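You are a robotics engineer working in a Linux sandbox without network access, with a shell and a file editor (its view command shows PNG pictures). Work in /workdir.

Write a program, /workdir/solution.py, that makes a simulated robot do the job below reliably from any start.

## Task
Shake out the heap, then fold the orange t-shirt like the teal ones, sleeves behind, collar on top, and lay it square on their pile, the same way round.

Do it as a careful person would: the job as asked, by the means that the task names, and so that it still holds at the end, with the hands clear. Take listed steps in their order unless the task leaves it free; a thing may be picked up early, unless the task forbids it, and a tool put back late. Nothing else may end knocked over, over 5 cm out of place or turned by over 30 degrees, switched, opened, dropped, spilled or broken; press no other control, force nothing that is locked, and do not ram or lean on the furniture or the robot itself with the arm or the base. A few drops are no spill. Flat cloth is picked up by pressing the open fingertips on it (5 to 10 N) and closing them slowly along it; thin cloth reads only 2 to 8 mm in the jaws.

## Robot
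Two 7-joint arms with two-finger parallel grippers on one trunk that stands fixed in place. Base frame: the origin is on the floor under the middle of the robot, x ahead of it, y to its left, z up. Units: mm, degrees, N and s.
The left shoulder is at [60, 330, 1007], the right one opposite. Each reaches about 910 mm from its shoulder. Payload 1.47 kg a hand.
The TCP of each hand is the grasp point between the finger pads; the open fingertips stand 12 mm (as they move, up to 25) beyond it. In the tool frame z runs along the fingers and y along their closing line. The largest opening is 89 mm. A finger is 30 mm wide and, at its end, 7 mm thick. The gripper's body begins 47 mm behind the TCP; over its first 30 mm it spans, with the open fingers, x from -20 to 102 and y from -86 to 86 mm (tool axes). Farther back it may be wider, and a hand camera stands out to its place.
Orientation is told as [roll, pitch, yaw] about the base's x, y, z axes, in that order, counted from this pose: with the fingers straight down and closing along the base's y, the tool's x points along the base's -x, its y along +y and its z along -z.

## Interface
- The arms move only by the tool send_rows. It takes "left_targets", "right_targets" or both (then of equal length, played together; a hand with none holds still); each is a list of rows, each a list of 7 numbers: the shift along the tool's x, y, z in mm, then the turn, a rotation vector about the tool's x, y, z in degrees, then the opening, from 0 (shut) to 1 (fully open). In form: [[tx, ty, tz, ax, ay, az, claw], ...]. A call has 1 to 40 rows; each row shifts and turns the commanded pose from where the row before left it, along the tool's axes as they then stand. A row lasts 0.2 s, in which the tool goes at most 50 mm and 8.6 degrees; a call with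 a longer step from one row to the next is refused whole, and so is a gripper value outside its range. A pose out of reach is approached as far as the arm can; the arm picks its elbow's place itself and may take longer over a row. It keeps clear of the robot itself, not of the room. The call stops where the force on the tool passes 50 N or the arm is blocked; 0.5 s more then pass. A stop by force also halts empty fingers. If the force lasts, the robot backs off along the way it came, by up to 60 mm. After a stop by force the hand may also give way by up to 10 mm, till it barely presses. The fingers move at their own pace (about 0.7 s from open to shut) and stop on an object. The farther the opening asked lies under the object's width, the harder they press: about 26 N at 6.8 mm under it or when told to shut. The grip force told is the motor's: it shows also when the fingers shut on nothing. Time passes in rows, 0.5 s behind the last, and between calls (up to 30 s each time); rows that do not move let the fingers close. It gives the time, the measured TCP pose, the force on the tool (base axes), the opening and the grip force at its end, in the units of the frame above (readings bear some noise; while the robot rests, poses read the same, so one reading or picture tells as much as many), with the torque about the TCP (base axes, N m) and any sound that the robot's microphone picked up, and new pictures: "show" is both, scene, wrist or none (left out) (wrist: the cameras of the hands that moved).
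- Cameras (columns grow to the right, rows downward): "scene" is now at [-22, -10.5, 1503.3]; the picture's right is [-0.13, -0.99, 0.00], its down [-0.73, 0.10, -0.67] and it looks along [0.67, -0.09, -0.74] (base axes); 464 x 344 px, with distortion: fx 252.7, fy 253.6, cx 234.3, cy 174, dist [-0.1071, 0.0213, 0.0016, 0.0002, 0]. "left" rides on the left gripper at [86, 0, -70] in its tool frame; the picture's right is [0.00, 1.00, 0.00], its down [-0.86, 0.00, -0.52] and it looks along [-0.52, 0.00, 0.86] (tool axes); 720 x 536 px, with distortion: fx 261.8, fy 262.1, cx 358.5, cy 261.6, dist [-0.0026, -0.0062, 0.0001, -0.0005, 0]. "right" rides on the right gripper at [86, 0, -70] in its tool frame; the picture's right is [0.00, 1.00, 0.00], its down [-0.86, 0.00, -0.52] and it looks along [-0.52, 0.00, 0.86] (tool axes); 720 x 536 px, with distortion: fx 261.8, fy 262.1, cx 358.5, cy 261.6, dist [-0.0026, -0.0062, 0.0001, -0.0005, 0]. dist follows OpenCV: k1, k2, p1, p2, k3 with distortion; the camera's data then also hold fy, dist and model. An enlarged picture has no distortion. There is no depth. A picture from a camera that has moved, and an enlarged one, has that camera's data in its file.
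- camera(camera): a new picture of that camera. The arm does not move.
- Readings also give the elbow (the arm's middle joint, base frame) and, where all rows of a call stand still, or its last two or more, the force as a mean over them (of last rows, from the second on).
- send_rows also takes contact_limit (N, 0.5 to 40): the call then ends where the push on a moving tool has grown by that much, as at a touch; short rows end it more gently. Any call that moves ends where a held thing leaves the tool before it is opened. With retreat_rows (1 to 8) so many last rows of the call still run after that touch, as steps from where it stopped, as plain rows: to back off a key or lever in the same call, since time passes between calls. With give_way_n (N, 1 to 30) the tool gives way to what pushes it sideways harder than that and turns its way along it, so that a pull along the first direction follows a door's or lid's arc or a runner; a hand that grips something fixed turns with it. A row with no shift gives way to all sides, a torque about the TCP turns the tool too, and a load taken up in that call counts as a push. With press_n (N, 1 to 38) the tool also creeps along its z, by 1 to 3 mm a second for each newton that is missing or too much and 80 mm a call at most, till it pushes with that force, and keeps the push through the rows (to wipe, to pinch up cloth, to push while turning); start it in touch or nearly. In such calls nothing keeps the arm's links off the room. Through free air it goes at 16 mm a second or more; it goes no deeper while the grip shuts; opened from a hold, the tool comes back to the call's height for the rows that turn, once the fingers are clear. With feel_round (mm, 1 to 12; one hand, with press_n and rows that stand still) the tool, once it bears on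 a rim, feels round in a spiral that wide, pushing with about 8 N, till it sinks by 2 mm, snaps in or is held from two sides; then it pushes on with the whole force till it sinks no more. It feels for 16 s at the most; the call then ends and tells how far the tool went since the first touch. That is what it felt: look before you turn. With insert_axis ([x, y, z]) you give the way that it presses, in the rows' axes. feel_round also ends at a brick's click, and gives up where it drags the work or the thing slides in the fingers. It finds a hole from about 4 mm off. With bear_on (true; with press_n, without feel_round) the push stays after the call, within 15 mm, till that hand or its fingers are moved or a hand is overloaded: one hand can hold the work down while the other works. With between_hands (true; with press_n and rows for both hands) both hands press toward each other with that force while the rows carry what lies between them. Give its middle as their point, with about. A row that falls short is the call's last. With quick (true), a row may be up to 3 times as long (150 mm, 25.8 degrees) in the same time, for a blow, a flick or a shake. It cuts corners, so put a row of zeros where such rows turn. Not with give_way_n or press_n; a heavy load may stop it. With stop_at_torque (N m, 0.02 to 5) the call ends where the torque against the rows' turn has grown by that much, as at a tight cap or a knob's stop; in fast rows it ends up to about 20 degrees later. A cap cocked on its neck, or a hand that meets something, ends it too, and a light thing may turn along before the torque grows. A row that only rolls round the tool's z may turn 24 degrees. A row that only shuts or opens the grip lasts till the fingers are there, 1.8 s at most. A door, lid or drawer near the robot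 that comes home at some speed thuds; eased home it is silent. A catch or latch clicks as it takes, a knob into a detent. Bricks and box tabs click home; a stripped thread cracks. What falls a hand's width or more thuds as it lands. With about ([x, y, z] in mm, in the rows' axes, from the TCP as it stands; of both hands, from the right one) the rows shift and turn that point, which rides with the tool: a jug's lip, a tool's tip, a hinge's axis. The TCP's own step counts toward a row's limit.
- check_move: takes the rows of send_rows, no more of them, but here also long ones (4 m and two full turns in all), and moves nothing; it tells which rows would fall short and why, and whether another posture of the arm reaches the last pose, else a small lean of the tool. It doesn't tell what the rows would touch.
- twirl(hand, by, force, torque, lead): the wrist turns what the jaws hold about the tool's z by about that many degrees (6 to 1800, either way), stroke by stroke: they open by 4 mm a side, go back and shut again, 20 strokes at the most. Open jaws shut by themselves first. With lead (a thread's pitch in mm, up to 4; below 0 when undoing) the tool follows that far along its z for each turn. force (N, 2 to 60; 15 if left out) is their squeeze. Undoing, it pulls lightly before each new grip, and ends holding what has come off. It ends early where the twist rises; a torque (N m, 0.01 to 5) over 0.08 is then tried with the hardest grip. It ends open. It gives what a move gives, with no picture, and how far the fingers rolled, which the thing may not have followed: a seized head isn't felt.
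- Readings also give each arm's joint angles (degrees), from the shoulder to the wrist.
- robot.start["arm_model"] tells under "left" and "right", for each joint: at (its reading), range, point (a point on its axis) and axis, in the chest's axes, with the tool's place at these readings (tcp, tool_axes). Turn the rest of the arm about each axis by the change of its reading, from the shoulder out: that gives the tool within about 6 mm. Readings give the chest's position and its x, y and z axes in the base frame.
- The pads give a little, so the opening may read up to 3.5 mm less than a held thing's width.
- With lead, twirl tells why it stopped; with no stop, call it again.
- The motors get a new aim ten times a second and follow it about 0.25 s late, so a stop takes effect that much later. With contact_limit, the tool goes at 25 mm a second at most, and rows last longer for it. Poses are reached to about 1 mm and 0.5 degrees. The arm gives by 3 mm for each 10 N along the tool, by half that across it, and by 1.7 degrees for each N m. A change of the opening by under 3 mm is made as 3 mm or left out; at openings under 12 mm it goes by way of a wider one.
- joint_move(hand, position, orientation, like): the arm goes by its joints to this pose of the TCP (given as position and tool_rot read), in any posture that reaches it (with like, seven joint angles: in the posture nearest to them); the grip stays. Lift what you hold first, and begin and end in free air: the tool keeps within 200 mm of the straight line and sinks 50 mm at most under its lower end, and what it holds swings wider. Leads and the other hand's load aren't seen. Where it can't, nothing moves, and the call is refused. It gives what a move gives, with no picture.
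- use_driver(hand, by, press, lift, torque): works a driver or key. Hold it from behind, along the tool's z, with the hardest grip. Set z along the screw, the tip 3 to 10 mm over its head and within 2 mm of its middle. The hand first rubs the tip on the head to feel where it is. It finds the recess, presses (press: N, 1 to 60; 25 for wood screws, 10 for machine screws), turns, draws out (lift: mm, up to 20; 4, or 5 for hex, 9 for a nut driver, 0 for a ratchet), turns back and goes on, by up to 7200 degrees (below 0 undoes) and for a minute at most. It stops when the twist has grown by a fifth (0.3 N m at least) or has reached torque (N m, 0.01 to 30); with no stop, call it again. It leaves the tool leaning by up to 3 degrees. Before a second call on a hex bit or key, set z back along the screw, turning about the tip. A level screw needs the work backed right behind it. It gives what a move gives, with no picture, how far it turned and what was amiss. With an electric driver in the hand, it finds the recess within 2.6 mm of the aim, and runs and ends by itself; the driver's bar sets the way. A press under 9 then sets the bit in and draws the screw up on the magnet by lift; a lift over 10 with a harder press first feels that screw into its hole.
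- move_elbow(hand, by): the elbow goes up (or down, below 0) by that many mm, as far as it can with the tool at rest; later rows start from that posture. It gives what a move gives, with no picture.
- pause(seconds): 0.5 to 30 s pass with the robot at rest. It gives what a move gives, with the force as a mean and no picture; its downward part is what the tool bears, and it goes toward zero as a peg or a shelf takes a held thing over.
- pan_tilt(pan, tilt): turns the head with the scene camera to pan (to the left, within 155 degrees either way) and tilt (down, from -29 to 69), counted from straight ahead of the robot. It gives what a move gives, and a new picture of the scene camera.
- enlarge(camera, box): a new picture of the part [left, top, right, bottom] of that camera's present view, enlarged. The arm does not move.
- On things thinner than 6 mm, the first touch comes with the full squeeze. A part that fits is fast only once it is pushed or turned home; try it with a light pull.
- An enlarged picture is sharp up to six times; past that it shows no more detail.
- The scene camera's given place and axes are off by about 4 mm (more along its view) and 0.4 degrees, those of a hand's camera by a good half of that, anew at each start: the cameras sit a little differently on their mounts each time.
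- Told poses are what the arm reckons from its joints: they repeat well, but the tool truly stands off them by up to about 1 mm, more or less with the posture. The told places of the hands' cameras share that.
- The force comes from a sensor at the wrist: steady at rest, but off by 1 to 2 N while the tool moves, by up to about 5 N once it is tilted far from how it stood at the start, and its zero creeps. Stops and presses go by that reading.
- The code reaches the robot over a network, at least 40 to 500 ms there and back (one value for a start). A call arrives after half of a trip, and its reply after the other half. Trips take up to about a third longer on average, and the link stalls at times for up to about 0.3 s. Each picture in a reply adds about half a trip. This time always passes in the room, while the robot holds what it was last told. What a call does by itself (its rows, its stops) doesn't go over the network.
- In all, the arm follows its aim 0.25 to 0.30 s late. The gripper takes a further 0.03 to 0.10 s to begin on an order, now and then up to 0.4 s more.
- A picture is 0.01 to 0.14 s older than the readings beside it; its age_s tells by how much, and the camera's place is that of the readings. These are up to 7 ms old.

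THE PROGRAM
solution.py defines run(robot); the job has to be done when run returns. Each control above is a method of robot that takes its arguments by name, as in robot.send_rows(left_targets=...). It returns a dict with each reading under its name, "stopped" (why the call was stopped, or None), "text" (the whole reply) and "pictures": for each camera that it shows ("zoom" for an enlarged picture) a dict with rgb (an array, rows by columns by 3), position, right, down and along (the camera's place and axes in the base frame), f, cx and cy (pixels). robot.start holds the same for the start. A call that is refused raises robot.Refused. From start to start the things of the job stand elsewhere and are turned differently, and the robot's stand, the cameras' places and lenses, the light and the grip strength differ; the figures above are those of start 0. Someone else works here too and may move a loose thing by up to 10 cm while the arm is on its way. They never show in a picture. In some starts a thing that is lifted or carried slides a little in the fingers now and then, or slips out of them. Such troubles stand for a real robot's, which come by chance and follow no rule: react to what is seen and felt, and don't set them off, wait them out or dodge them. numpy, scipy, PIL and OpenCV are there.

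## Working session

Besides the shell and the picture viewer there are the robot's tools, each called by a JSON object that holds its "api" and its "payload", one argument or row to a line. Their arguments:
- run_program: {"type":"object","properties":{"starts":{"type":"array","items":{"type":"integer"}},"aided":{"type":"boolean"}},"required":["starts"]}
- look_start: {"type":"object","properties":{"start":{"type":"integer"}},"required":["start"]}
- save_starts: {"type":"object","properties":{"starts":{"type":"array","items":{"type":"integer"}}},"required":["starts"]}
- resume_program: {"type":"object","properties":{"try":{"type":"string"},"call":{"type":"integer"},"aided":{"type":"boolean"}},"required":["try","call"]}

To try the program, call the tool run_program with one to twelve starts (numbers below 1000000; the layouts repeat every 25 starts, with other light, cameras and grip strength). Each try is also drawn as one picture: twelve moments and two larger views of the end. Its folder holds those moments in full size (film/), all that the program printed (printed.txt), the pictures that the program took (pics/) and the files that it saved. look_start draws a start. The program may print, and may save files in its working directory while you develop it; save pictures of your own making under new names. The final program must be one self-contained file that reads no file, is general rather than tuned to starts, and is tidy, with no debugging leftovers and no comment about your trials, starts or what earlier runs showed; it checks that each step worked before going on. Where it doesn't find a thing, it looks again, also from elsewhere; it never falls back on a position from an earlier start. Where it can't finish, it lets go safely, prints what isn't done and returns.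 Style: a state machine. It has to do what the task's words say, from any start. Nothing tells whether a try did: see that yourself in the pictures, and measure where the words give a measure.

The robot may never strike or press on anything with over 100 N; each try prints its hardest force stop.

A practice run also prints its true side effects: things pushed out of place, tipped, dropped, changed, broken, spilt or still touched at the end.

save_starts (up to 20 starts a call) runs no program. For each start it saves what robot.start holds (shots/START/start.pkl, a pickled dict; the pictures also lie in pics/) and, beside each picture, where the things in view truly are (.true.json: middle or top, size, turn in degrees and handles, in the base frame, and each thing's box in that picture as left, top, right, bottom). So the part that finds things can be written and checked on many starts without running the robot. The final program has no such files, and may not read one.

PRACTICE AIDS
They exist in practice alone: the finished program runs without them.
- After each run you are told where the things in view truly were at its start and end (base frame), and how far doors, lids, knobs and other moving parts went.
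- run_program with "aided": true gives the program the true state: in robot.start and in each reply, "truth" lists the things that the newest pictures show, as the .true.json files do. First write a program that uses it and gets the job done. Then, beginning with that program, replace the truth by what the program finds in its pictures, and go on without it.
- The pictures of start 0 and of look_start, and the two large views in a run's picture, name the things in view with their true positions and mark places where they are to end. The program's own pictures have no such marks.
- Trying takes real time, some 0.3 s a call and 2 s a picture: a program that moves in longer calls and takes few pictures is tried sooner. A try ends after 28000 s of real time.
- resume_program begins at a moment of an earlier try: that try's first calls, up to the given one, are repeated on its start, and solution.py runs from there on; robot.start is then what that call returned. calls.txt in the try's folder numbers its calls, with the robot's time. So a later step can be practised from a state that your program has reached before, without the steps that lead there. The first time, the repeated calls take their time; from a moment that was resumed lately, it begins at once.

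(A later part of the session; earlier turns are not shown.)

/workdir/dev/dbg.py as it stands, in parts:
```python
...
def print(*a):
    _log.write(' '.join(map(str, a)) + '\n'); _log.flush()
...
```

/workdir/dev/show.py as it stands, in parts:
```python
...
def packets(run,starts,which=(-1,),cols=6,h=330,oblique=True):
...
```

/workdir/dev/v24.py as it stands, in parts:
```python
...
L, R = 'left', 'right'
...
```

```bash
cd /workdir; for s in 112 123 126 128; do echo "--- $s"; grep -m1 'edge ' runs/036_start$s/log.txt; awk '/^== shake_out/{n++} n==1' runs/036_start$s/log.txt | grep -B3 -A4 -m1 find_hanging | sed -E 's/ e-?[0-9]+ q\[[^]]*\]//g' | cut -c1-170; done; cd dev;  python3 -c "
from show import *
packets('036',[126,123,115],which=(0,1),cols=9,h=280)"
```

```text
--- 112
   edge 446.0 lane 9.0 table 740.4000380771678 pile_top 783.3000380771678 obst 620.0 -183.0 0 None
     T [[630, 132, 992], [608, -160, 1000], [625, -232, 1285], [635, 230, 1278]] [627.0, -2.0, 1200.0] 0.14 1297.0
#35 lift_and_shake<shake_out t=77.1 w=401 l [620, 233, 1181] op2.4 F[0.1, -1.2, 0.5] | r [620, -233, 1181] op3.1 F[-0.3, 0.6, -0.5]
     T [[629, 131, 893], [606, -160, 901], [625, -233, 1186], [635, 230, 1179]] [627.0, -3.0, 1101.0] 0.15 1199.0
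   find_hanging Hanging(depth=290.0, middle=-5.230980541777948, print_seen=False)
#36 draw_out<draw_out_loosely<shake_out t=82.5 w=457 l [478, 220, 749] op2.4 F[0.7, -0.5, 0.9] | r [478, -240, 748] op3.1 F[0.1, 0.7, -0.1]
     T [[768, 120, 750], [743, -189, 742], [486, -239, 751], [493, 216, 742]] [563.0, -23.0, 746.0] 0.67 771.0
#37 release<draw_out<draw_out_loosely t=85.0 w=478 l [464, 220, 838] op25.9 F[0.1, 0.1, 0.6] | r [464, -240, 838] op25.9 F[-0.2, -0.2, -0.3]
     T [[766, 120, 750], [743, -189, 742], [489, -237, 754], [495, 209, 742]] [564.0, -23.0, 746.0] 0.67 774.0
--- 123
   edge 447.0 lane 9.0 table 739.4 pile_top 781.1 obst 621.0 -170.0 0 None
     T [[632, 133, 989], [606, -163, 1000], [627, -233, 1272], [635, 236, 1279]] [636.0, 4.0, 1208.0] 0.15 1297.0
#36 lift_and_shake<shake_out t=72.0 w=275 l [619, 235, 1181] op2.3 F[0.3, -1.1, -0.3] | r [620, -235, 1180] op2.3 F[0.0, 0.7, 0.1]
     T [[631, 134, 892], [601, -162, 901], [627, -234, 1174], [634, 237, 1181]] [634.0, 4.0, 1111.0] 0.15 1199.0
   find_hanging Hanging(depth=292.0, middle=-5.558480859434105, print_seen=False)
#37 draw_out<draw_out_loosely<shake_out t=77.2 w=314 l [481, 218, 746] op2.3 F[0.8, -0.5, 0.1] | r [480, -241, 746] op2.3 F[0.6, 0.2, 0.6]
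     T [[769, 120, 751], [745, -189, 742], [485, -241, 741], [496, 220, 742]] [568.0, -19.0, 746.0] 0.67 773.0
#38 release<draw_out<draw_out_loosely t=79.4 w=330 l [466, 219, 836] op26.7 F[0.6, -0.3, -0.6] | r [466, -240, 836] op26.7 F[0.5, -0.1, 0.0]
     T [[768, 120, 751], [744, -189, 742], [473, -243, 760], [499, 216, 745]] [570.0, -19.0, 746.0] 0.68 770.0
--- 126
   edge 450.0 lane 9.0 table 739.8001523085552 pile_top 781.9 obst 624.0 -179.0 0 None
     T [[646, -174, 1004], [636, 130, 1007], [621, 196, 1280], [612, -197, 1269]] [617.0, -16.0, 1177.0] 0.17 1296.0
#36 lift_and_shake<shake_out t=72.3 w=459 l [620, 197, 1180] op4.0 F[-0.5, -1.6, -0.5] | r [620, -197, 1180] op4.4 F[0.1, 1.8, -0.7]
     T [[642, -170, 904], [631, 132, 909], [621, 197, 1182], [612, -197, 1170]] [617.0, -15.0, 1078.0] 0.16 1197.0
   find_hanging Hanging(depth=262.0, middle=-22.368959107806692, print_seen=False)
#37 draw_out<draw_out_loosely<shake_out t=77.8 w=538 l [483, 219, 748] op4.0 F[0.8, -1.4, 0.8] | r [484, -174, 751] op4.4 F[2.1, 1.1, 4.2]
     T [[752, -151, 742], [748, 152, 750], [484, 218, 749], [474, -175, 743]] [564.0, -10.0, 742.0] 0.66 769.0
#38 release<draw_out<draw_out_loosely t=80.2 w=564 l [468, 219, 837] op26.4 F[0.3, -0.4, 0.1] | r [468, -175, 837] op26.4 F[0.2, -0.2, -0.9]
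     T [[748, -154, 743], [742, 151, 751], [484, 213, 749], [460, -183, 752]] [562.0, -13.0, 742.0] 0.67 772.0
--- 128
   edge 452.0 lane 9.0 table 739.8000380771678 pile_top 784.3000380771678 obst 626.0 -201.0 0 None
     T [[652, -190, 1029], [643, 110, 1004], [614, 202, 1278], [625, -212, 1271]] [638.0, -8.0, 1173.0] 0.14 1299.0
#36 lift_and_shake<shake_out t=72.9 w=358 l [620, 202, 1180] op3.2 F[0.1, -0.7, 0.3] | r [620, -202, 1180] op2.0 F[-0.1, 0.9, -0.2]
     T [[653, -189, 927], [643, 112, 905], [615, 202, 1178], [626, -212, 1170]] [637.0, -8.0, 1072.0] 0.14 1197.0
   find_hanging Hanging(depth=252.0, middle=-28.876302486330342, print_seen=False)
#37 draw_out<draw_out_loosely<shake_out t=77.6 w=413 l [484, 221, 748] op3.2 F[0.2, -0.1, 0.0] | r [486, -182, 748] op2.0 F[0.3, 0.1, 1.8]
     T [[768, -154, 742], [763, 153, 745], [479, 221, 748], [496, -184, 742]] [611.0, 22.0, 743.0] 0.67 776.0
#38 release<draw_out<draw_out_loosely t=80.6 w=432 l [470, 222, 837] op26.8 F[0.0, 0.2, 0.1] | r [472, -183, 837] op26.8 F[0.0, -0.2, 0.0]
     T [[768, -154, 742], [763, 153, 745], [477, 223, 747], [495, -182, 743]] [612.0, 22.0, 743.0] 0.67 775.0
```

View /tmp/m.png

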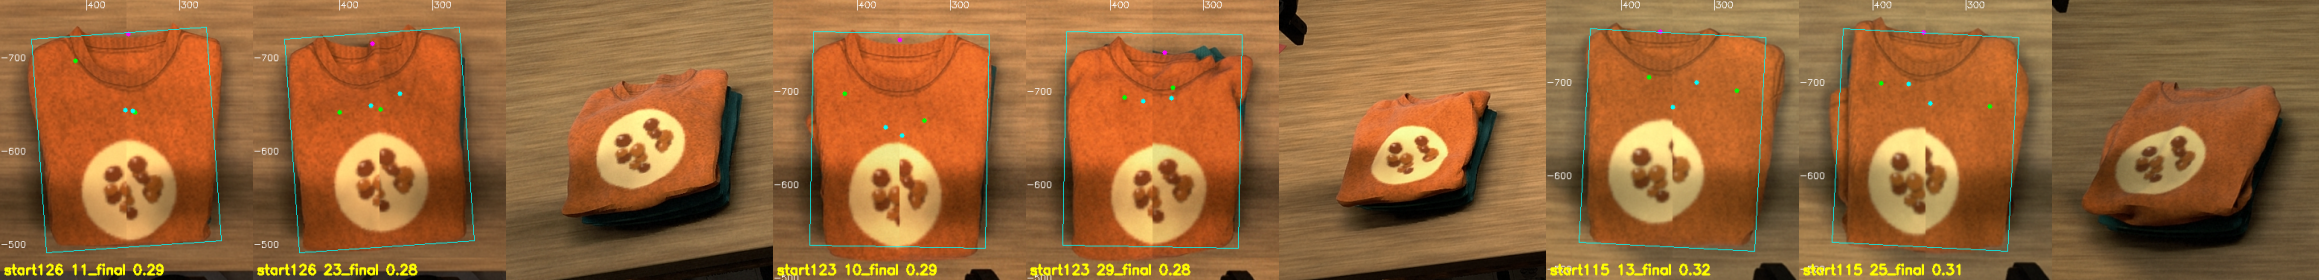

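```bash
cd /workdir; cat > /tmp/lk.py <<'EOF'
import glob,re,sys,ast,numpy as np
R=[]
for r in sorted(glob.glob('/workdir/runs/0[2-9]*_start*')):
    if r.split('/')[-1][:3] not in sys.argv[1:]: continue
    try: L=open(r+'/log.txt').read().split('\n')
    except: continue
    lack=None
    for i,l in enumerate(L):
        if l.startswith('NEED'): lack=float(l.split()[-1])
        if l.startswith('   strip'): strip=l
        if l.startswith('FINAL'): fin=[tuple(map(int,x)) for x in re.findall(r'\((-?\d+), (-?\d+)\)',l)]
        if 'find_overhangs' in l:
            o=ast.literal_eval(l[l.index('['):]); verdict=[x for x in L[i+1:i+6] if x.startswith(('inspect:','The shirt'))]
            lo,hi=[ast.literal_eval(x) for x in re.findall(r'\[[^]]*\]',strip)]
            R.append((lack,r.split('/')[-1].replace('_start','/'),'near',max(o[2]),'far',o[3][0],'R',o[0],'L',o[1],'true near %d far %d neck %d,%d'%((fin[0][0]+fin[1][0])/2,(fin[2][0]+fin[3][0])/2,*fin[4]),'w',[hi[k]-lo[k] for k in (0,5,12)],verdict[0][8:30] if verdict and verdict[0][0]=='i' else ''))
for r in sorted(R,key=lambda r:r[0] if r[0] is not None else -99): print(*r)
EOF
python3 /tmp/lk.py 027 028 036 | sed 's/, /,/g'
```

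```text
-45.0 036/108 near 6 far 6 R [-5,0,4,7,9] L [1,-1,-2,0,-1] true near -105 far 103 neck 107,0 w [185,179,167] 
-26.0 027/119 near 3 far 15 R [-1,0,6,10,12] L [-1,2,7,11,18] true near -98 far 98 neck 120,0 w [182,179,174]  the shirt is not squa
-26.0 028/119 near 4 far 10 R [-8,-3,1,4,6] L [-8,-6,-5,0,3] true near -104 far 104 neck 112,0 w [185,171,166] 
-26.0 028/94 near 3 far 9 R [-5,0,2,3,4] L [-3,-4,2,7,2] true near -104 far 96 neck 111,-3 w [192,175,164] 
-24.0 027/169 near -2 far 10 R [-9,-6,-1,2,3] L [-8,-7,-3,1,4] true near -97 far 102 neck 109,2 w [176,163,159] 
-24.0 027/94 near -2 far 5 R [-7,-7,-4,-4,-2] L [-5,11,8,21,9] true near -96 far 108 neck 108,-8 w [195,171,164]  a part of the shirt s
-10.0 036/100 near 8 far 7 R [-6,-1,3,6,13] L [-7,-1,2,1,0] true near -105 far 106 neck 118,-3 w [181,170,167] 
-8.0 036/115 near 4 far 7 R [-5,4,10,14,21] L [0,3,3,3,7] true near -105 far 108 neck 115,19 w [183,181,188]  the collar is not in 
-8.0 036/115 near 9 far 10 R [-5,-1,6,13,11] L [-1,5,12,16,-5] true near -106 far 112 neck 114,8 w [196,178,169]  the shirt on the pile
-6.0 027/168 near 3 far 9 R [-5,-2,0,1,0] L [-4,-1,3,4,0] true near -103 far 104 neck 111,-2 w [178,171,160] 
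-6.0 028/168 near 2 far 6 R [-6,-3,0,0,6] L [-7,0,3,-2,-5] true near -101 far 108 neck 109,-1 w [188,172,165] 
-6.0 036/128 near 1 far 10 R [-7,0,0,3,3] L [-9,-1,4,7,4] true near -103 far 102 neck 111,-4 w [182,174,167] 
-5.0 028/137 near 7 far 10 R [-2,2,3,3,-2] L [0,7,15,25,25] true near -103 far 96 neck 116,14 w [187,178,175]  the shirt is not squa
-5.0 028/137 near 4 far 5 R [-7,-6,-3,-7,1] L [-5,-7,-8,-5,0] true near -105 far 106 neck 112,5 w [183,168,166] 
-5.0 036/107 near 7 far 11 R [-3,-2,-1,-3,-4] L [-2,0,-2,0,-1] true near -104 far 113 neck 118,-5 w [190,178,181] 
-4.0 027/113 near 6 far 10 R [-3,1,5,6,5] L [0,0,0,1,1] true near -103 far 103 neck 111,2 w [185,177,170] 
-4.0 027/154 near 1 far 10 R [-7,0,2,0,0] L [-1,0,6,4,6] true near -104 far 104 neck 111,1 w [181,168,161] 
-4.0 028/110 near 3 far 6 R [-2,3,10,14,15] L [-2,1,0,-2,-1] true near -107 far 96 neck 107,-2 w [181,176,175] 
-4.0 036/126 near 3 far 11 R [-6,1,6,11,17] L [-6,-3,-3,3,7] true near -103 far 103 neck 113,-9 w [183,172,171]  the shirt is not squa
-4.0 036/126 near 5 far 6 R [-4,-1,-4,-2,1] L [-5,-4,0,0,-1] true near -105 far 102 neck 103,0 w [184,175,170] 
-2.0 027/171 near 2 far 3 R [-3,0,1,1,0] L [-3,4,12,19,8] true near -101 far 102 neck 98,-13 w [189,173,168]  the shirt is not squa
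-2.0 028/134 near 12 far 3 R [-9,-7,-6,-4,0] L [-12,-11,-6,-4,-5] true near -112 far 102 neck 100,-2 w [178,164,157] 
-2.0 028/171 near 1 far 11 R [-4,0,3,7,10] L [-5,0,6,2,1] true near -103 far 102 neck 111,2 w [189,181,181] 
-2.0 036/105 near 6 far 10 R [-5,-2,0,3,6] L [-5,-3,4,5,9] true near -103 far 106 neck 115,9 w [182,172,180] 
-1.0 028/159 near 9 far 11 R [-5,-2,3,3,6] L [-6,-3,-4,4,6] true near -106 far 100 neck 111,-6 w [188,173,168] 
-0.0 027/146 near 3 far 9 R [-2,0,2,2,5] L [-2,-2,-1,5,9] true near -102 far 100 neck 108,-3 w [182,169,158] 
0.0 036/101 near 2 far 9 R [-8,-1,-1,0,0] L [-7,-4,0,-1,-6] true near -103 far 104 neck 104,-6 w [184,171,164] 
2.0 027/81 near 6 far 7 R [-3,0,1,6,11] L [-3,0,0,3,3] true near -110 far 92 neck 106,0 w [186,179,177] 
10.0 027/80 near 6 far 9 R [-7,-9,-8,-9,-4] L [-11,-11,-6,1,1] true near -103 far 106 neck 110,-12 w [171,161,157] 
10.0 036/114 near 7 far 4 R [-9,-4,-3,-1,-5] L [-9,-5,-2,-1,1] true near -109 far 100 neck 103,-1 w [179,166,161] 
11.0 028/77 near 6 far 12 R [-2,0,2,4,6] L [-9,1,2,0,2] true near -99 far 103 neck 112,-3 w [174,165,168] 
12.0 028/123 near 9 far 6 R [-7,-1,4,5,11] L [-10,-13,-18,-16,-17] true near -102 far 102 neck 106,-26 w [177,169,163] 
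12.0 036/102 near 3 far 6 R [-4,-3,-1,-5,-4] L [-5,-3,1,-3,-3] true near -103 far 102 neck 103,-4 w [187,174,166] 
13.0 036/123 near 18 far 6 R [-7,-6,-1,0,1] L [-8,-5,0,6,6] true near -114 far 99 neck 106,1 w [179,170,165]  the shirt is not squa
13.0 036/123 near 18 far -7 R [-6,-1,3,0,8] L [-5,-4,0,2,3] true near -112 far 90 neck 94,-11 w [183,174,179]  the shirt on the pile
```

```bash
cd /workdir; wc -l dev/core.py; sed -n 1,330p dev/core.py
```

```text
1254 dev/core.py
"""Shake out the orange t-shirt, fold it like the teal ones and lay it on their pile.

The cloth is limp, so every step holds it taut between both hands:
  shake_out  lifts the heap by two far ends, shakes it and draws it out on the table
  spread     does the same by the hem corners: the shirt then lies front up, collar away
  tuck       lifts one side along its fold line and lays it back with the sleeve behind
  stack      lifts the strip at its middle, so that it hangs in half, and lays it on the pile
A look from above follows each step and decides the next. Units: mm, degrees, base frame.
"""
from collections import Counter, namedtuple

import cv2
import numpy as np
from scipy import ndimage
from scipy.spatial.distance import cdist
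from scipy.spatial.transform import Rotation

# The robot.
SIDE = {'left': 1, 'right': -1}
OTHER = {'left': 'right', 'right': 'left'}
POSTURE = [10, 18, 2, 100, 0, 60, 12]   # joint angles of a parked arm
SHOULDER = {hand: np.array([60.0, 330.0 * side, 1007.0]) for hand, side in SIDE.items()}
TIP = 25.0              # fingertips beyond the TCP
HAND_LENGTH = 272.0     # wrist joint to fingertips
WRIST_OFFSET = 76.0
ARM_LENGTH = 630.0      # shoulder to wrist joint, nearly straight
FULL_REACH = 908.0      # shoulder to fingertips, with some freedom left to turn the hand
FARTHEST_PINCH = 870
PINCH_REACH = 840.0     # from the shoulder; beyond it the hand leans too flat
EMPTY = 0.7             # shut jaws read less than this without cloth
HAND_BODY = np.array([(x, y, -72) for x in (-20, 20) for y in range(-72, 73, 36)]      # in tool axes: knuckles,
                     + [(x, y, -72) for x in (60, 102) for y in (-25, 0, 25)]           # camera,
                     + [(-46, y, z) for y in (-40, 0, 40) for z in (-88, -130, -175)]   # housing
                     + [(x, y, -45) for x in (-15, 15) for y in (-42, 42)])             # and finger links
CRAMPED = 385.0         # a wrist nearer to its shoulder drops the elbow

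# The shirt.
BODY_WIDTH = 320.0
HEM_GRIP = 295.0        # between the hands, when they hold the hem's corners
SLEEVE_GRIP = 355.0     # at least this much, when they hold both sleeves
HANG_LENGTH = 410.0     # from the pinched hem down to the collar
PRINT_RADIUS = 54.0
NECK_WIDTH = 98.0
PRINT_TO_COLLAR = 165.0
PRINT_TO_HEM = 265.0
PILE_GIVE = 5.0         # a pile of them yields this much to the fingers

# The handling.
PRESS = 7.0             # newtons on the cloth while pinching
PARK_HEIGHT = 180.0
LANE = 9.0              # y of the shirt's middle line, if nothing is in the way
HANG_X = 620.0
HANG_HEIGHT = 460.0
HEM_X = 461.0           # the hem is let go as near to here as the table's edge allows
HEM_BITE = 6.0
TAUT = 1.8
HEM_LEAN = 10.0
HEM_SWEEP = 32.0
RIGHT_LIMIT = -240.0    # low hands stay this side of it
IN_LINE = 180.0         # hands this far apart in x can pinch one behind the other
ABREAST = 230.0         # or this far apart in y, side by side
FOLD_INSETS = ((12, 18), (10, 15))      # folds settle outside their pinches: first and second, at hem and shoulder
TUCK_CLAW = 0.35
NEAR_LEAN = 37.0
TUCK_PATH = ((10, 22, 9, 15), (62, 69, 18, 30), (122, 130, 18, 30), (122, 130, 18, 30), (60, 62, 18, 22),
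             (18, 40, 18, 20), (-8, 20, 14, 16), (-18, 7, 6, 10))       # inward, up, pull, step
TUCK_SWEEP = 20.0
TUCK_REACH = 897.0      # farther from the shoulder the wrist straightens and swings round
STACK_CLAW = 0.6
STACK_PRESS = 8.0
STACK_BITE = 22.0
STACK_INSET = 26.0
STACK_LEAN = 11.0
STACK_ROLL = 20.0
STACK_PULL = 6.0
STACK_SHORT = 15.0      # the hanging packet reaches this far beyond the leaning fingers
SINK = 4.0
LAY_LEAN = 35.0
MOST_PROTRUSION = 15.0
MOST_OVERHANG = 17.0
MOST_SHORTFALL = 21.0
MOST_PILE_TURN = 50.0
MOST_NUDGE = 45.0       # the pile's side is never pushed farther than this

# Top views cover this part of the room, at one pixel a millimetre.
CORNER = np.array([330, -560])
EXTENT = (700, 1180)

MOST_TRIES = {'survey': 4, 'sight_pile': 10, 'shake_out': 45, 'spread': 24, 'tuck': 24, 'nudge': 6, 'stack': 5,
              'inspect': 8, 'fetch': 12, 'recover': 24, 'let_go': 4}


class Trouble(Exception):
    """A step did not go as planned."""


# ---------------------------------------------------------------------------- poses

def unit(angle):
    return np.array([np.cos(np.radians(angle)), np.sin(np.radians(angle))])


def bearing(vector):
    return float(np.degrees(np.arctan2(vector[1], vector[0])))


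def across(vector):
    return np.array([-vector[1], vector[0]])


def wrapped(angle, low=-180.0, period=360.0):
    return (angle - low) % period + low


def pose(xy, z, lean=(0, 0), spin=0.0, claw=0.0):
    """Fingertip place, lean of the fingers from straight down, spin and opening.

    At spin 0 the jaws close along y and the hand's camera is on the far side.
    """
    return np.array([xy[0], xy[1], z, lean[0], lean[1], spin, claw], float)


def shifted(p, by=(0, 0), up=0.0, lean=(0, 0), claw=None):
    return pose(p[:2] + by, p[2] + up, p[3:5] + lean, p[5], p[6] if claw is None else claw)


def axes(p):
    turn = Rotation.from_rotvec([p[4], -p[3], 0], degrees=True) * Rotation.from_euler('z', p[5], degrees=True)
    return turn.as_matrix() @ np.diag([1.0, -1, -1])


def backed_off(p, up):
    """The pose, drawn back along the fingers till it is higher by `up`."""
    along = axes(p)[:, 2]
    return shifted(p, up * along[:2] / along[2], up)


def angle_between(a, b):
    return np.degrees(Rotation.from_matrix(a.T @ b).magnitude())


def clearance(p, claw=None):
    """Height of the fingertips' middle above their lowest corner."""
    tool = axes(p)
    return 15 * abs(tool[2, 0]) + (44.5 * (p[6] if claw is None else claw) + 7) * abs(tool[2, 1])


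def arm_span(hand, p):
    """Distance from shoulder to wrist that a pose needs."""
    along = axes(p)[:, 2]
    wrist = p[:3] - HAND_LENGTH * along - SHOULDER[hand]
    ahead = wrist @ along
    return np.hypot(ahead, np.sqrt(max(wrist @ wrist - ahead ** 2, 0)) - WRIST_OFFSET)


def first_in_reach(hand, poses, limit=ARM_LENGTH):
    nearest = None
    for p in poses:
        span = arm_span(hand, p)
        if span <= limit:
            return p
        if nearest is None or span < nearest[0]:
            nearest = span, p
    return nearest[1]


def in_reach(hand, p, way=None, limit=ARM_LENGTH):
    """The pose, with the fingers leaning outward as far as the arm needs."""
    if way is None:
        way = unit(0.6 * bearing(p[:2] - SHOULDER[hand][:2]))
    return first_in_reach(hand, (shifted(p, lean=k * way) for k in range(80)), limit)


def pointing(hand, tip, along, line):
    """A pose with the fingers as near to `along`, and the pinched pleat to `line`, as reach allows."""
    outward = (tip - SHOULDER[hand]) / np.linalg.norm(tip - SHOULDER[hand])

    def blend(share):
        way = (1 - share) * along + share * outward
        lean = unit(bearing(way)) * np.degrees(np.arctan2(np.hypot(way[0], way[1]), -way[2]))
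        tool = axes(pose(tip, tip[2], lean))
        return pose(tip, tip[2], lean, bearing([line @ tool[:, 0], -line @ tool[:, 1]]))

    return first_in_reach(hand, map(blend, np.arange(0, 1, 0.02)))


def touching(hand, xy, z, spin, claw, lean=(0, 0)):
    """The pose in which both open fingertips rest on a level surface, either side of xy."""
    way = unit(spin) * np.sign(unit(spin) @ (xy - SHOULDER[hand][:2]))
    p = in_reach(hand, pose(xy, z + 45, lean, spin, claw), way, ARM_LENGTH - 8)
    tool = axes(p)
    p[:2] += 13 * tool[:2, 0] * np.clip(tool[2, 0] * 4, -1, 1)
    p = in_reach(hand, p, way)
    p[2] = z + clearance(p)
    return p


def abreast(centre, half, z, spins, angle=90.0, lean=(0, 0)):
    """Poses of both hands, `half` either side of a centre; the left one lies toward `angle`."""
    return {hand: in_reach(hand, pose(centre + side * half * unit(angle), z, lean, spins[hand] + angle - 90),
                           limit=ARM_LENGTH - 18)
            for hand, side in SIDE.items()}


# ---------------------------------------------------------------------------- vision

def project(picture, places):
    """Pixel columns and rows of places in the room; negative where the lens does not reach."""
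    offset = np.float32(places) - np.float32(picture['position'])
    depth = np.maximum(offset @ np.float32(picture['along']), 1)
    x, y = (offset @ np.float32(picture[axis]) / depth for axis in ('right', 'down'))
    k1, k2, p1, p2, k3 = map(float, picture.get('dist', [0] * 5))
    r = np.minimum(x * x + y * y, 3.5)
    gain = 1 + r * (k1 + r * (k2 + r * k3))
    column = picture['f'] * (x * gain + 2 * p1 * x * y + p2 * (r + 2 * x * x)) + picture['cx']
    row = picture.get('fy', picture['f']) * (y * gain + p1 * (r + 2 * y * y) + 2 * p2 * x * y) + picture['cy']
    return np.float32(np.where(r < 3.5, column, -9)), np.float32(np.where(r < 3.5, row, -9))


def redraw(pictures, places):
    """Colours of a grid of places, brightened if dim; later pictures cover earlier ones, the unseen stays black."""
    rgb = np.zeros(places.shape, np.uint8)
    for picture in pictures:
        column, row = project(picture, places)
        height, width = picture['rgb'].shape[:2]
        seen = (column > 1) & (column < width - 2) & (row > 1) & (row < height - 2)
        gain = max(1, 130 / (np.percentile(picture['rgb'][::4, ::4].max(2), 85) + 1))
        bright = cv2.convertScaleAbs(picture['rgb'], alpha=gain, beta=5 * (gain - 1))
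        rgb[seen] = cv2.remap(bright, column, row, cv2.INTER_LINEAR)[seen]
    return rgb


def hues(rgb):
    """Log ratios of red to green and of green to blue, which shade hardly changes."""
    level = np.log(cv2.GaussianBlur(np.float32(rgb), (0, 0), 1.2) + 4)
    return level[..., 0] - level[..., 1], level[..., 1] - level[..., 2]


def brightness(rgb):
    return np.log(np.float32(rgb).sum(2) + 12)


def detail(rgb, fine, coarse):
    level = brightness(rgb)
    return cv2.GaussianBlur(level, (0, 0), fine) - cv2.GaussianBlur(level, (0, 0), coarse)


def disc(radius):
    return cv2.getStructuringElement(cv2.MORPH_ELLIPSE, (2 * radius + 1,) * 2)


def opened(mask, radius):
    return cv2.morphologyEx(np.uint8(mask), cv2.MORPH_OPEN, disc(radius)) > 0


def eroded(mask, radius):
    return cv2.erode(np.uint8(mask), disc(radius)) > 0


def largest_patch(mask, gap):
    mask = cv2.morphologyEx(np.uint8(opened(mask, 2)), cv2.MORPH_CLOSE, disc(gap))
    count, labels, stats, _ = cv2.connectedComponentsWithStats(mask)
    if count < 2:
        return mask > 0
    return ndimage.binary_fill_holes(labels == 1 + np.argmax(stats[1:, cv2.CC_STAT_AREA]))


def points(mask):
    return np.argwhere(mask) + np.float64(CORNER)


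def outline(mask):
    contours = cv2.findContours(np.uint8(mask), cv2.RETR_EXTERNAL, cv2.CHAIN_APPROX_NONE)[0]
    return max(contours, key=len)[:, 0, ::-1] + np.float64(CORNER)


def hull_of(mask):
    return cv2.fillConvexPoly(np.uint8(mask), cv2.convexHull(cv2.findNonZero(np.uint8(mask))), 1) > 0


def rim_of(mask):
    """The smoothed outline in steps of 2 mm, and its inward normals."""
    rim = ndimage.gaussian_filter1d(outline(mask), 3, axis=0, mode='wrap')
    way = np.r_[0, np.cumsum(np.linalg.norm(np.diff(rim, axis=0), axis=1))]
    rim = np.stack([np.interp(np.arange(0, way[-1], 2), way, column) for column in rim.T], 1)
    heading = ndimage.gaussian_filter1d(rim, 5, axis=0, order=1, mode='wrap')
    return rim, across(heading.T).T / np.linalg.norm(heading, axis=1)[:, None]


def values_at(image, xy):
    """Values of a top view at an array of places."""
    index = np.float32(np.asarray(xy) - CORNER)
    return ndimage.map_coordinates(np.float32(image), np.moveaxis(index, -1, 0), order=1)


class View:
    """Pictures of one camera as seen from straight above a level plane, with masks by colour."""

    def __init__(self, pictures, z, gap=7):
        x, y = np.indices(EXTENT) + CORNER[:, None, None]
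        self.z = z
        self.rgb = redraw(pictures, np.dstack([x, y, np.full(EXTENT, z)]))
        red, yellow = hues(self.rgb)
        lit = self.rgb.max(2) > 28
        brown = lit & (red > 0.05) & (red < 0.62) & (yellow > 0.15)
        if brown.sum() < 2000:
            raise Trouble('the table is not in view')
        self.wood_red = np.median(red[brown])
        red, yellow = red - self.wood_red, yellow - np.median(yellow[brown])
        glare = self.rgb[..., 0] > 245
        least_red = np.interp(self.rgb[..., 0], (50, 100), (0.32, 0.22))        # wood reddens in deep shade
        self.orange = lit & (red > least_red) & (yellow > -0.1) | glare & (yellow > 0.2)
        self.teal = lit & (red < -0.55)
        self.wood = lit & (abs(red) < 0.15) & (abs(yellow) < 0.18)
        self.grey = lit & (yellow < -0.18) & ~self.teal
        self.shirt = largest_patch(self.orange, gap)
        self.print = largest_patch(self.shirt & lit & ~self.orange & ~self.teal, 6)


class Frame(namedtuple('Frame', 'origin along')):
    """Coordinates on the table: u runs along a shirt toward its collar, v to the left of that."""

    def at(self, u, v):
        return self.origin + np.multiply.outer(u, self.along) + np.multiply.outer(v, across(self.along))

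    def sample(self, mask, us, vs):
        return values_at(mask, self.at(*np.meshgrid(us, vs, indexing='ij')))

    def sides(self, mask, us):
        """Lowest and highest v of the mask at each u."""
```

```bash
cd /workdir; sed -n 330,760p dev/core.py
```

```text
        """Lowest and highest v of the mask at each u."""
        vs = np.arange(-280.0, 281)
        return self.limits(self.sample(mask, us, vs) > 0.5, vs)

    def ends(self, mask, vs):
        """Lowest and highest u of the mask at each v."""
        us = np.arange(-350.0, 501)
        return self.limits(self.sample(mask, us, vs).T > 0.5, us)

    @staticmethod
    def limits(lines, steps):
        hit = lines.any(1)
        return np.where(hit, steps[lines.argmax(1)], 0), np.where(hit, steps[::-1][lines[:, ::-1].argmax(1)], 0)

    def centred(self, mask, us):
        """The frame, moved onto the line midway between the mask's sides."""
        low, high = self.sides(mask, us)
        even = abs(high - low - np.median(high - low)) < 10
        if even.sum() < 8:
            return self
        slope, offset = np.polyfit(us[even], (low + high)[even] / 2, 1)
        return Frame(self.at(0, offset), unit(bearing(self.along) + np.degrees(np.arctan(slope))))


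Pile = namedtuple('Pile', 'frame length width')
Stretches = namedtuple('Stretches', 'rim bend ends corners chord stitched slack')
Hem = namedtuple('Hem', 'corners inward')
HemGuess = namedtuple('HemGuess', 'middle inward tries')
Hanging = namedtuple('Hanging', 'depth middle print_seen')


def surface_height(first, second, mask, heights):
    """The height at which the masked texture of a top view agrees best between two pictures."""
    xy = points(mask)
    xy = xy[::len(xy) // 20000 + 1]
    if len(xy) < 1000:
        raise Trouble('too little is in view to tell its height')
    textures = [(picture, np.clip(detail(picture['rgb'], 1.1, 4), -0.06, 0.06)) for picture in (first, second)]

    def agreement(z):
        places = np.c_[xy, np.full(len(xy), z)][None]
        a, b = (cv2.remap(texture, *project(picture, places), cv2.INTER_LINEAR)[0] for picture, texture in textures)
        return a @ b / np.sqrt((a @ a) * (b @ b) + 1e-9)

    return float(max(heights, key=agreement))


def find_pile(view):
    """The teal pile, whose collar end has the neckline's notch in its outline; else None."""
    mask = largest_patch(view.teal, 4)
    if mask.sum() < 15000:
        return None
    centre, _, angle = cv2.minAreaRect(np.float32(outline(mask)))

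    def notch(way):
        right, middle, left = np.split(Frame(np.array(centre), way).ends(mask, np.arange(-60.0, 61))[1], (42, 79))
        return min(right.max(), left.max()) - np.median(middle)

    along = max((unit(angle + 90 * k) for k in range(4)), key=notch)
    if notch(along) < 4:
        return None
    us = np.arange(-80.0, 71, 5)
    frame = Frame(np.array(centre), along).centred(mask, us)
    low, high = frame.sides(mask, us)
    near, far = frame.ends(mask, np.arange(-70.0, 71, 2))
    near, far = np.median(near), far.max()
    return Pile(Frame(frame.at((near + far) / 2, 0), frame.along), far - near, np.percentile(high - low, 80))


def find_stretches(view, counts):
    """All stretches of the outline that are `counts` steps long, and how far a stitch line runs along each."""
    rim, inward = rim_of(view.shirt)
    depths = np.arange(-2.0, 30)
    level = values_at(brightness(view.rgb), rim + depths[:, None, None] * inward)
    level = ndimage.gaussian_filter(level, (0.6, 2.5), mode=('nearest', 'wrap'))
    dip = np.min([np.roll(level, k, 0) for k in (-6, -5, -4, -3, 3, 4)], 0) - level
    weight = np.interp(depths, (3, 4, 9, 19, 23), (0, 0.5, 1, 1, 0))
    stitch = (np.clip((dip - 0.03) / 0.05, 0, 1) * weight[:, None]).max(0)
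    before, after = rim - np.roll(rim, 9, 0), np.roll(rim, -9, 0) - rim
    bend = wrapped(np.degrees(np.arctan2(*after.T[::-1]) - np.arctan2(*before.T[::-1])))
    corner = np.clip(bend / 75, -0.3, 1) + bend / 2000
    total = np.cumsum(np.r_[0, np.tile(stitch - np.maximum(-bend - 20, 0) / 6, 2)])
    first, count = (grid.ravel() for grid in np.meshgrid(np.arange(len(rim)), counts, indexing='ij'))
    ends = np.array([first, (first + count) % len(rim)])
    chord = np.linalg.norm(rim[ends[1]] - rim[ends[0]], axis=1)
    return Stretches(rim, bend, ends, corner[ends], chord, 2 * (total[first + count] - total[first]), 1 - chord / (2 * count))


def find_hem(view, expected):
    """Places to pinch at the ends of a long, straight, stitched edge; else None."""
    rim, _, ends, corners, chord, stitched, slack = find_stretches(view, np.arange(120, 171))
    score = stitched / 310 + 0.2 * corners.sum(0) - 1.5 * slack - np.maximum(chord - BODY_WIDTH + 4, 0) / 100
    if expected is not None:
        score += 0.35 * (np.linalg.norm(rim[ends].mean(0) - expected, axis=1) < 55)
    if score.max() < 0.78:
        return None
    first, last = ends[:, score.argmax()]
    way = unit(bearing(across(rim[last] - rim[first])))
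    return Hem([rim[index % len(rim)] + HEM_BITE * way for index in (first + 8, last - 8)], way)


def find_cuff(view):
    """The tip of a sleeve, a short stitched edge beside the armpit's notch, and the way to the other; else None."""
    rim, bend, ends, corners, chord, stitched, slack = find_stretches(view, np.arange(28, 56))
    notch = np.clip(-ndimage.minimum_filter1d(bend, 41, mode='wrap') / 70, 0, 1)[(ends + [[-30], [30]]) % len(rim)]
    score = np.minimum(stitched / (chord - 8), 1) + 0.8 * corners.min(0) - 1.5 * slack + 0.6 * notch.max(0)
    if score.max() < 1.9:
        return None
    first, last = rim[ends[:, score.argmax()]]
    tip, underarm = (first, last) if notch[:, score.argmax()].argmax() else (last, first)
    return tip, across(last - first) + 0.2 * (underarm - tip)


def find_front(view, along, folded_width):
    """The middle line of a shirt lying front up, roughly `along`, with its origin at the print; else None."""
    if view.print.sum() < 0.7 * np.pi * PRINT_RADIUS ** 2:
        return None
    centre = points(view.print).mean(0)
    frame = Frame(centre, along)
    vs, us = np.arange(25.0, 71), np.arange(-230.0, -110, 10)
    for _ in range(3):
        necks = []
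        for side in (1, -1):
            far = frame.ends(view.shirt, side * vs)[1]
            necks.append(frame.at(far.max(), side * vs[far > far.max() - 2].mean()))
        collar, waist = np.mean(necks, 0), centre
        if abs(np.linalg.norm(collar - centre) - PRINT_TO_COLLAR) > 25:
            return None
        edges = np.median(frame.sides(view.shirt, us), axis=1)
        if edges[1] - edges[0] > 0.7 * folded_width:
            halves = np.where(abs(edges) > (BODY_WIDTH + folded_width) / 4, BODY_WIDTH, folded_width) / 2
            waist = frame.at(us.mean(), np.mean(edges - halves * (-1, 1)))
        along = unit(bearing(collar - waist))
        frame = Frame(collar + along * ((centre - collar) @ along), along)
    return frame if np.linalg.norm(necks[0] - necks[1]) > NECK_WIDTH - 20 else None


def is_creased(view, front):
    """Whether dark folds cross the shirt's plain part, away from its edge, collar and print."""
    plain = eroded(view.shirt, 12) & eroded(~view.print, 10)
    folds = points(plain & (detail(view.rgb, 1.5, 5) < -0.13))
    return (np.linalg.norm(folds - front.at(PRINT_TO_COLLAR, 0), axis=1) > 72).sum() > 40


def find_ends(view, allowed, side):
    """Two places to pinch on the outline, the second of them the more likely to be a fresh end.

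    A heap (side None) is taken by its farthest points, a shirt that hung from its hem (0) by its far corners.
    Else they are a sleeve and the end opposite, or one side's near corner and the far point.
    """
    rim = outline(view.shirt)[::2]
    rim = rim[values_at(allowed, rim) > 0.5]
    if len(rim) < 10:
        raise Trouble('no edge of the shirt can be reached')
    cloth = points(view.shirt)
    corners = [rim[(rim @ (0.3, way)).argmax()] for way in (1, -1)]
    cuff = side is not None and find_cuff(view)
    if side == 0 and corners[0][1] - corners[1][1] > ABREAST + 15:
        ends = sorted(corners, key=lambda end: abs(end[1] - cloth[:, 1].mean()))
    elif cuff:
        tip, way = cuff
        distances, opposite = np.linalg.norm(rim - tip, axis=1), (rim @ way).argmax()
        ends = rim[opposite if distances[opposite] > BODY_WIDTH else distances.argmax()], rim[distances.argmin()]
    elif side:
        ends = rim[(rim @ (-0.6, side)).argmax()], rim[rim[:, 0].argmax()]
    else:
        distances = cdist(rim, rim)
        ends = sorted(rim[list(np.unravel_index(distances.argmax(), distances.shape))], key=lambda end: end[0])
    return [cloth[np.linalg.norm(cloth - end, axis=1) < 32].mean(0) for end in ends]


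def find_overhangs(views, pile):
    """How far the packet stands out along the pile's four edges, from views above its right and its left side."""
    frame, length, width = pile
    us, vs = np.arange(-0.4 * length, 0.33 * length, 4), np.arange(-0.37 * width, 0.37 * width, 4)
    sides = [side * frame.sides(view.shirt, us)[side > 0] - width / 2 for side, view in zip((-1, 1), views)]
    near, far = np.mean([frame.ends(hull_of(view.shirt), vs) for view in views], 0)     # the print notches the fold
    return sides + [-near - length / 2, np.array([np.median(far) - length / 2])]


def find_hanging(picture, table, hands):
    """What the head sees of the shirt below the hands, whose middle is given."""
    below, y = np.mgrid[0:int(hands[2] - table):2, -300:300:2]
    places = np.dstack([np.full(y.shape, hands[0] + 10), hands[1] + y, hands[2] - below])
    orange = hues(redraw([picture], places))[0] - View([picture], table).wood_red > 0.33
    cloth = largest_patch(orange, 2)
    if cloth.sum() < 3000:
        raise Trouble('no shirt hangs from the hands')
    body = cloth & (below > 120)
    front = (cloth & ~orange)[np.hypot(below - PRINT_TO_HEM + 15, y) < PRINT_RADIUS + 30]
    return Hanging(np.percentile(below[cloth], 99), y[body].mean() if body.any() else 0.0, front.mean() > 0.1)


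# ---------------------------------------------------------------------------- motion

class Arms:
    """Moves the hands through poses and keeps watch on what they hold."""

    def __init__(self, robot):
        self.robot = robot
        self.reading = robot.start
        self.aim = {}
        self.pinched = {}       # hand: the pose in which it shut, till it opens again
        self.holding = set()    # those of them that have cloth

    def rotation(self, hand):
        turn = Rotation.from_euler('xyz', self.reading[hand + '_tool_rot'], degrees=True)
        return turn.as_matrix() @ np.diag([-1.0, 1, -1])

    def tip(self, hand):
        return self.reading[hand + '_position'] + TIP * self.rotation(hand)[:, 2]

    def poses(self, hands=SIDE):
        return {hand: np.r_[self.tip(hand), self.aim[hand][3:]] for hand in hands}

    def half_gap(self):
        return np.linalg.norm(self.tip('left') - self.tip('right')) / 2

    def park(self, z, hands=SIDE):
        """Takes the arms by their joints into the posture that every step starts from, elbows up and in."""
        places = {hand: np.array([600.0, 220 * SIDE[hand], z]) for hand in hands}
        waiting = sorted(hands, key=lambda hand: -np.linalg.norm(places[hand] - self.tip(OTHER[hand])))
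        for hand in waiting:
            try:
                self.reading = self.robot.joint_move(hand=hand, position=list(places[hand] + (0, 0, TIP)),
                                                     orientation=[0, 0, 180], like=POSTURE)
            except self.robot.Refused:
                if waiting.count(hand) > 1:
                    raise
                waiting.append(hand)
                continue
            self.aim[hand] = pose(places[hand], z, claw=0.4)
            if self.reading['stopped']:
                raise Trouble(self.reading['stopped'])

    def plan(self, legs):
        """Cuts legs into rows of poses. A leg maps hands to poses and may name a 'step' or 'rows'."""
        current = self.poses([hand for hand in SIDE if any(hand in leg for leg in legs)])
        path = []
        for leg in legs:
            goal = {hand: in_reach(hand, leg[hand]) if hand in leg else p for hand, p in current.items()}
            count = leg.get('rows', 1)
            for hand in goal:
                change = goal[hand] - current[hand]
                lean, spin = np.hypot(change[3], change[4]), abs(change[5])
                length = np.linalg.norm(change[:3]) + TIP * np.radians(lean)
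                turn = 1.03 * np.hypot(lean, spin) + 0.3 * min(lean, spin)
                count = max(count, int(np.ceil(length / leg.get('step', 48))), int(np.ceil(turn / 8.3)))
            for share in np.arange(1, count + 1) / count:
                path.append({hand: in_reach(hand, p + share * (goal[hand] - p), limit=ARM_LENGTH + 6)
                             for hand, p in current.items()})
            current = goal
        return path

    def rows(self, hand, poses, speed):
        place, tool = np.array(self.reading[hand + '_position'], float), self.rotation(hand)
        if angle_between(tool, axes(self.aim[hand])) < 1:
            tool = axes(self.aim[hand])
        rows = []
        for p in poses:
            shift = tool.T @ (p[:3] - TIP * axes(p)[:, 2] - place)
            turn = Rotation.from_matrix(tool.T @ axes(p)).as_rotvec(degrees=True)
            shift *= min(1, 49.8 * speed / (np.linalg.norm(shift) + 1e-9))
            turn *= min(1, 8.55 * speed / (np.linalg.norm(turn) + 1e-9))
            rows.append([*map(float, shift), *map(float, turn), float(np.clip(p[6], 0, 1))])
            place, tool = place + tool @ shift, tool @ Rotation.from_rotvec(turn, degrees=True).as_matrix()
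        return rows

    def miss(self, row):
        return max(np.linalg.norm(p[:3] - self.tip(hand)) + 2 * angle_between(self.rotation(hand), axes(p))
                   for hand, p in row.items())

    def move(self, *legs, show='none', **options):
        """Plays the legs; a row that falls short is skipped, a few times. Returns the pictures."""
        path = self.plan(legs)
        for _ in range(5 + len(path) // 40):
            part = path[:40]
            targets = {hand + '_targets': self.rows(hand, [row[hand] for row in part], 3 if 'quick' in options else 1)
                       for hand in part[0]}
            self.reading = self.robot.send_rows(**targets, show=show, **options)
            misses = [self.miss(row) for row in part]
            last = len(part) - 1 if misses[-1] < 12 and not self.reading['stopped'] else int(np.argmin(misses))
            self.aim.update(part[last])
            path = path[last + 1:]
            self.check_grips()
            if self.reading['stopped'] and 'contact_limit' not in options:
                raise Trouble(self.reading['stopped'])
            if self.reading['stopped'] or not path:
                return self.reading['pictures']
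        raise Trouble('the arms cannot go that way')

    def check_grips(self):
        empty = {hand for hand in self.holding if self.reading[hand + '_opening'] < EMPTY}
        self.holding -= empty
        if empty:
            raise Trouble('no cloth in the %s hand' % ' and '.join(sorted(empty)))

    def press(self, poses, force):
        """Lets the fingertips sink from these poses till they press with that force."""
        resting = {hand: self.reading[hand + '_ft_force'][2] for hand in poses}
        for _ in range(8):
            rows = {hand + '_targets': [[0, 0, 0, 0, 0, 0, float(p[6])]] * 3 for hand, p in poses.items()}
            self.reading = self.robot.send_rows(**rows, press_n=force)
            if self.reading['stopped']:
                raise Trouble(self.reading['stopped'])
            if all(self.reading[hand + '_ft_force'][2] > min(resting[hand], 0) + 0.4 * force for hand in poses):
                return
        raise Trouble('the fingers found nothing to press on')

    def pinch(self, grips, drifts, press):
        """Presses the open fingertips on the cloth and closes them, drifting along the closing line."""
        self.move(*({hand: backed_off(p, up) for hand, p in grips.items()} | {'rows': rows}
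                    for up, rows in ((20, 1), (8, 2))))
        self.press(grips, press)
        rows = {}
        for hand, p in grips.items():
            claws = np.linspace(p[6], 0, round(p[6] / 0.075) + 1)[1:]
            step = axes(p).T @ np.r_[drifts[hand], 0] / len(claws)
            rows[hand + '_targets'] = [[*map(float, step), 0, 0, 0, float(claw)] for claw in claws]
            self.aim[hand] = shifted(p, claw=0)
        self.reading = self.robot.send_rows(**rows, press_n=press)
        self.pinched.update(self.poses(grips))
        self.holding.update(grips)
        self.check_grips()

    def give_over(self):
        """Ends the watch on the shut hands and returns their poses."""
        poses, self.pinched, self.holding = self.poses(self.pinched), {}, set()
        return poses

    def release(self, sweep, claw=0.3, sink=0.0):
        """Opens the shut hands and strokes the pinched edge down along `sweep` before they rise."""
        poses, way = self.give_over(), unit(bearing(sweep))
        self.move(*({hand: backed_off(shifted(p, by, up, claw=claw), back) for hand, p in poses.items()} | pace
                    for by, up, back, pace in ((5 * way, 2, 0, {'rows': 3}), (0.4 * sweep, 3 - sink, 0, {'step': 10}),
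                                               (sweep, 3 - sink, 0, {'step': 10}), (sweep, 3, 35, {}), (sweep, 55, 35, {}))))

    def slip_out(self, way):
        """Opens the shut hands with one fingertip bearing on the cloth, so that no corner clings to the other."""
        poses = self.give_over()
        self.move(*({hand: shifted(p, by * way, up, 8 * way, claw) for hand, p in poses.items()} | {'rows': rows}
                    for by, up, claw, rows in ((0, -8, 0, 2), (31, -5, 0.7, 5), (31, 7, 0.7, 1), (52, 7, 0.7, 2), (52, 90, 0.7, 1))))


# ---------------------------------------------------------------------------- the job

class Job:
    """The state machine: each state is a method that returns the next one."""

    def __init__(self, robot):
        self.robot = robot
        self.arms = Arms(robot)
        self.tries = Counter()
        self.table = min(robot.start[hand + '_position'][2] for hand in SIDE) - 290    # until it is measured
        self.edge = self.lane = self.obstacles = self.bare = None
        self.pile = self.pile_top = None
        self.nudged = 0.0
        self.view = self.hem = self.front = self.side = None
        self.smooth = False         # spread, and not disturbed since
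        self.mishaps = 0            # steps in a row that went wrong
        self.shakes = 0             # shake-outs since the hem was last held
        self.fresh_side = None      # where the end lies that hung lowest the time before; 0 after a hang from the hem
        self.hem_guess = None       # set while the hem's ends can be trusted to be its corners
        self.tucks = Counter()
        self.missing = 'the shirt is not shaken out, folded or on the pile'

    def run(self):
        state = self.survey
        while state:
            name = state.__name__
            self.tries[name] += 1
            if self.tries[name] > MOST_TRIES.get(name, np.inf):
                state = self.give_up
                continue
            try:
                state = state()
            except (Trouble, self.robot.Refused) as trouble:
                print('%s: %s' % (name, trouble))
                self.mishaps += 1
                state = self.let_go if name == 'recover' else self.recover if self.pile else self.survey

    # -- states

    def survey(self):
        """Finds the table and the pile, from two viewpoints."""
        self.arms.park(self.table + 215)
        overview = self.overview(aside=90 * (self.tries['survey'] - 1))
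        rough = View(overview, self.table)
        teal = largest_patch(rough.teal, 4)
        if teal.sum() < 15000:
            raise Trouble('the teal pile is not in view')
        closeup = self.closeup(0.92 * points(teal).mean(0) + 0.08 * overview[0]['position'][:2])
        bare = eroded(rough.wood & View(closeup, self.table).wood, 15)
        self.table = surface_height(overview[0], closeup[0], bare, self.table + np.arange(-100, 100, 2))
        spots = points(eroded(View(overview, self.table).wood, 50))
        if not len(spots):
            raise Trouble('no bare spot of the table is in view')
        self.table = self.feel(spots[np.linalg.norm(spots - (540, 160), axis=1).argmin()], self.table)
        top = eroded(largest_patch(View(closeup, self.table + 40).teal, 4), 12)
        seen = surface_height(overview[0], closeup[0], top, self.table + np.arange(5, 150))
        self.pile_top = self.feel(points(top).mean(0), seen) + PILE_GIVE
        self.view = View(overview, self.table + 3)
        ground = opened(self.view.wood | self.view.shirt, 8)[:, -150 - CORNER[1]:150 - CORNER[1]]
        self.edge = float(np.median(ground.argmax(0)) + CORNER[0])
        self.bare = eroded(self.view.wood, 6)
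        self.pile = self.pile_in(closeup)
        return self.look

    def sight_pile(self):
        """Finds the pile again after it has moved."""
        self.view = View(self.overview(), self.table + 3)
        teal = points(largest_patch(self.view.teal, 4))
        if not len(teal):
            raise Trouble('the teal pile is not in view')
        self.pile, self.bare = self.pile_in(self.closeup(teal.mean(0))), eroded(self.view.wood, 6)
        return self.look

    def look(self):
        """Looks at the shirt from above and chooses what it needs next."""
        self.arms.park(self.table + PARK_HEIGHT)
        for aside in (0, 200, -120):
            self.view = View(self.overview(aside), self.table + 3)
            if self.view.shirt.sum() > 8000:
                break
        else:
            print('The orange shirt is nowhere on the table.')
            return self.give_up
        self.map_obstacles()
        x, y = points(self.view.shirt).mean(0)
        if self.mishaps >= 3 or not self.edge + 70 < x < FARTHEST_PINCH - 40 or abs(y) > 180:
            return self.fetch
```

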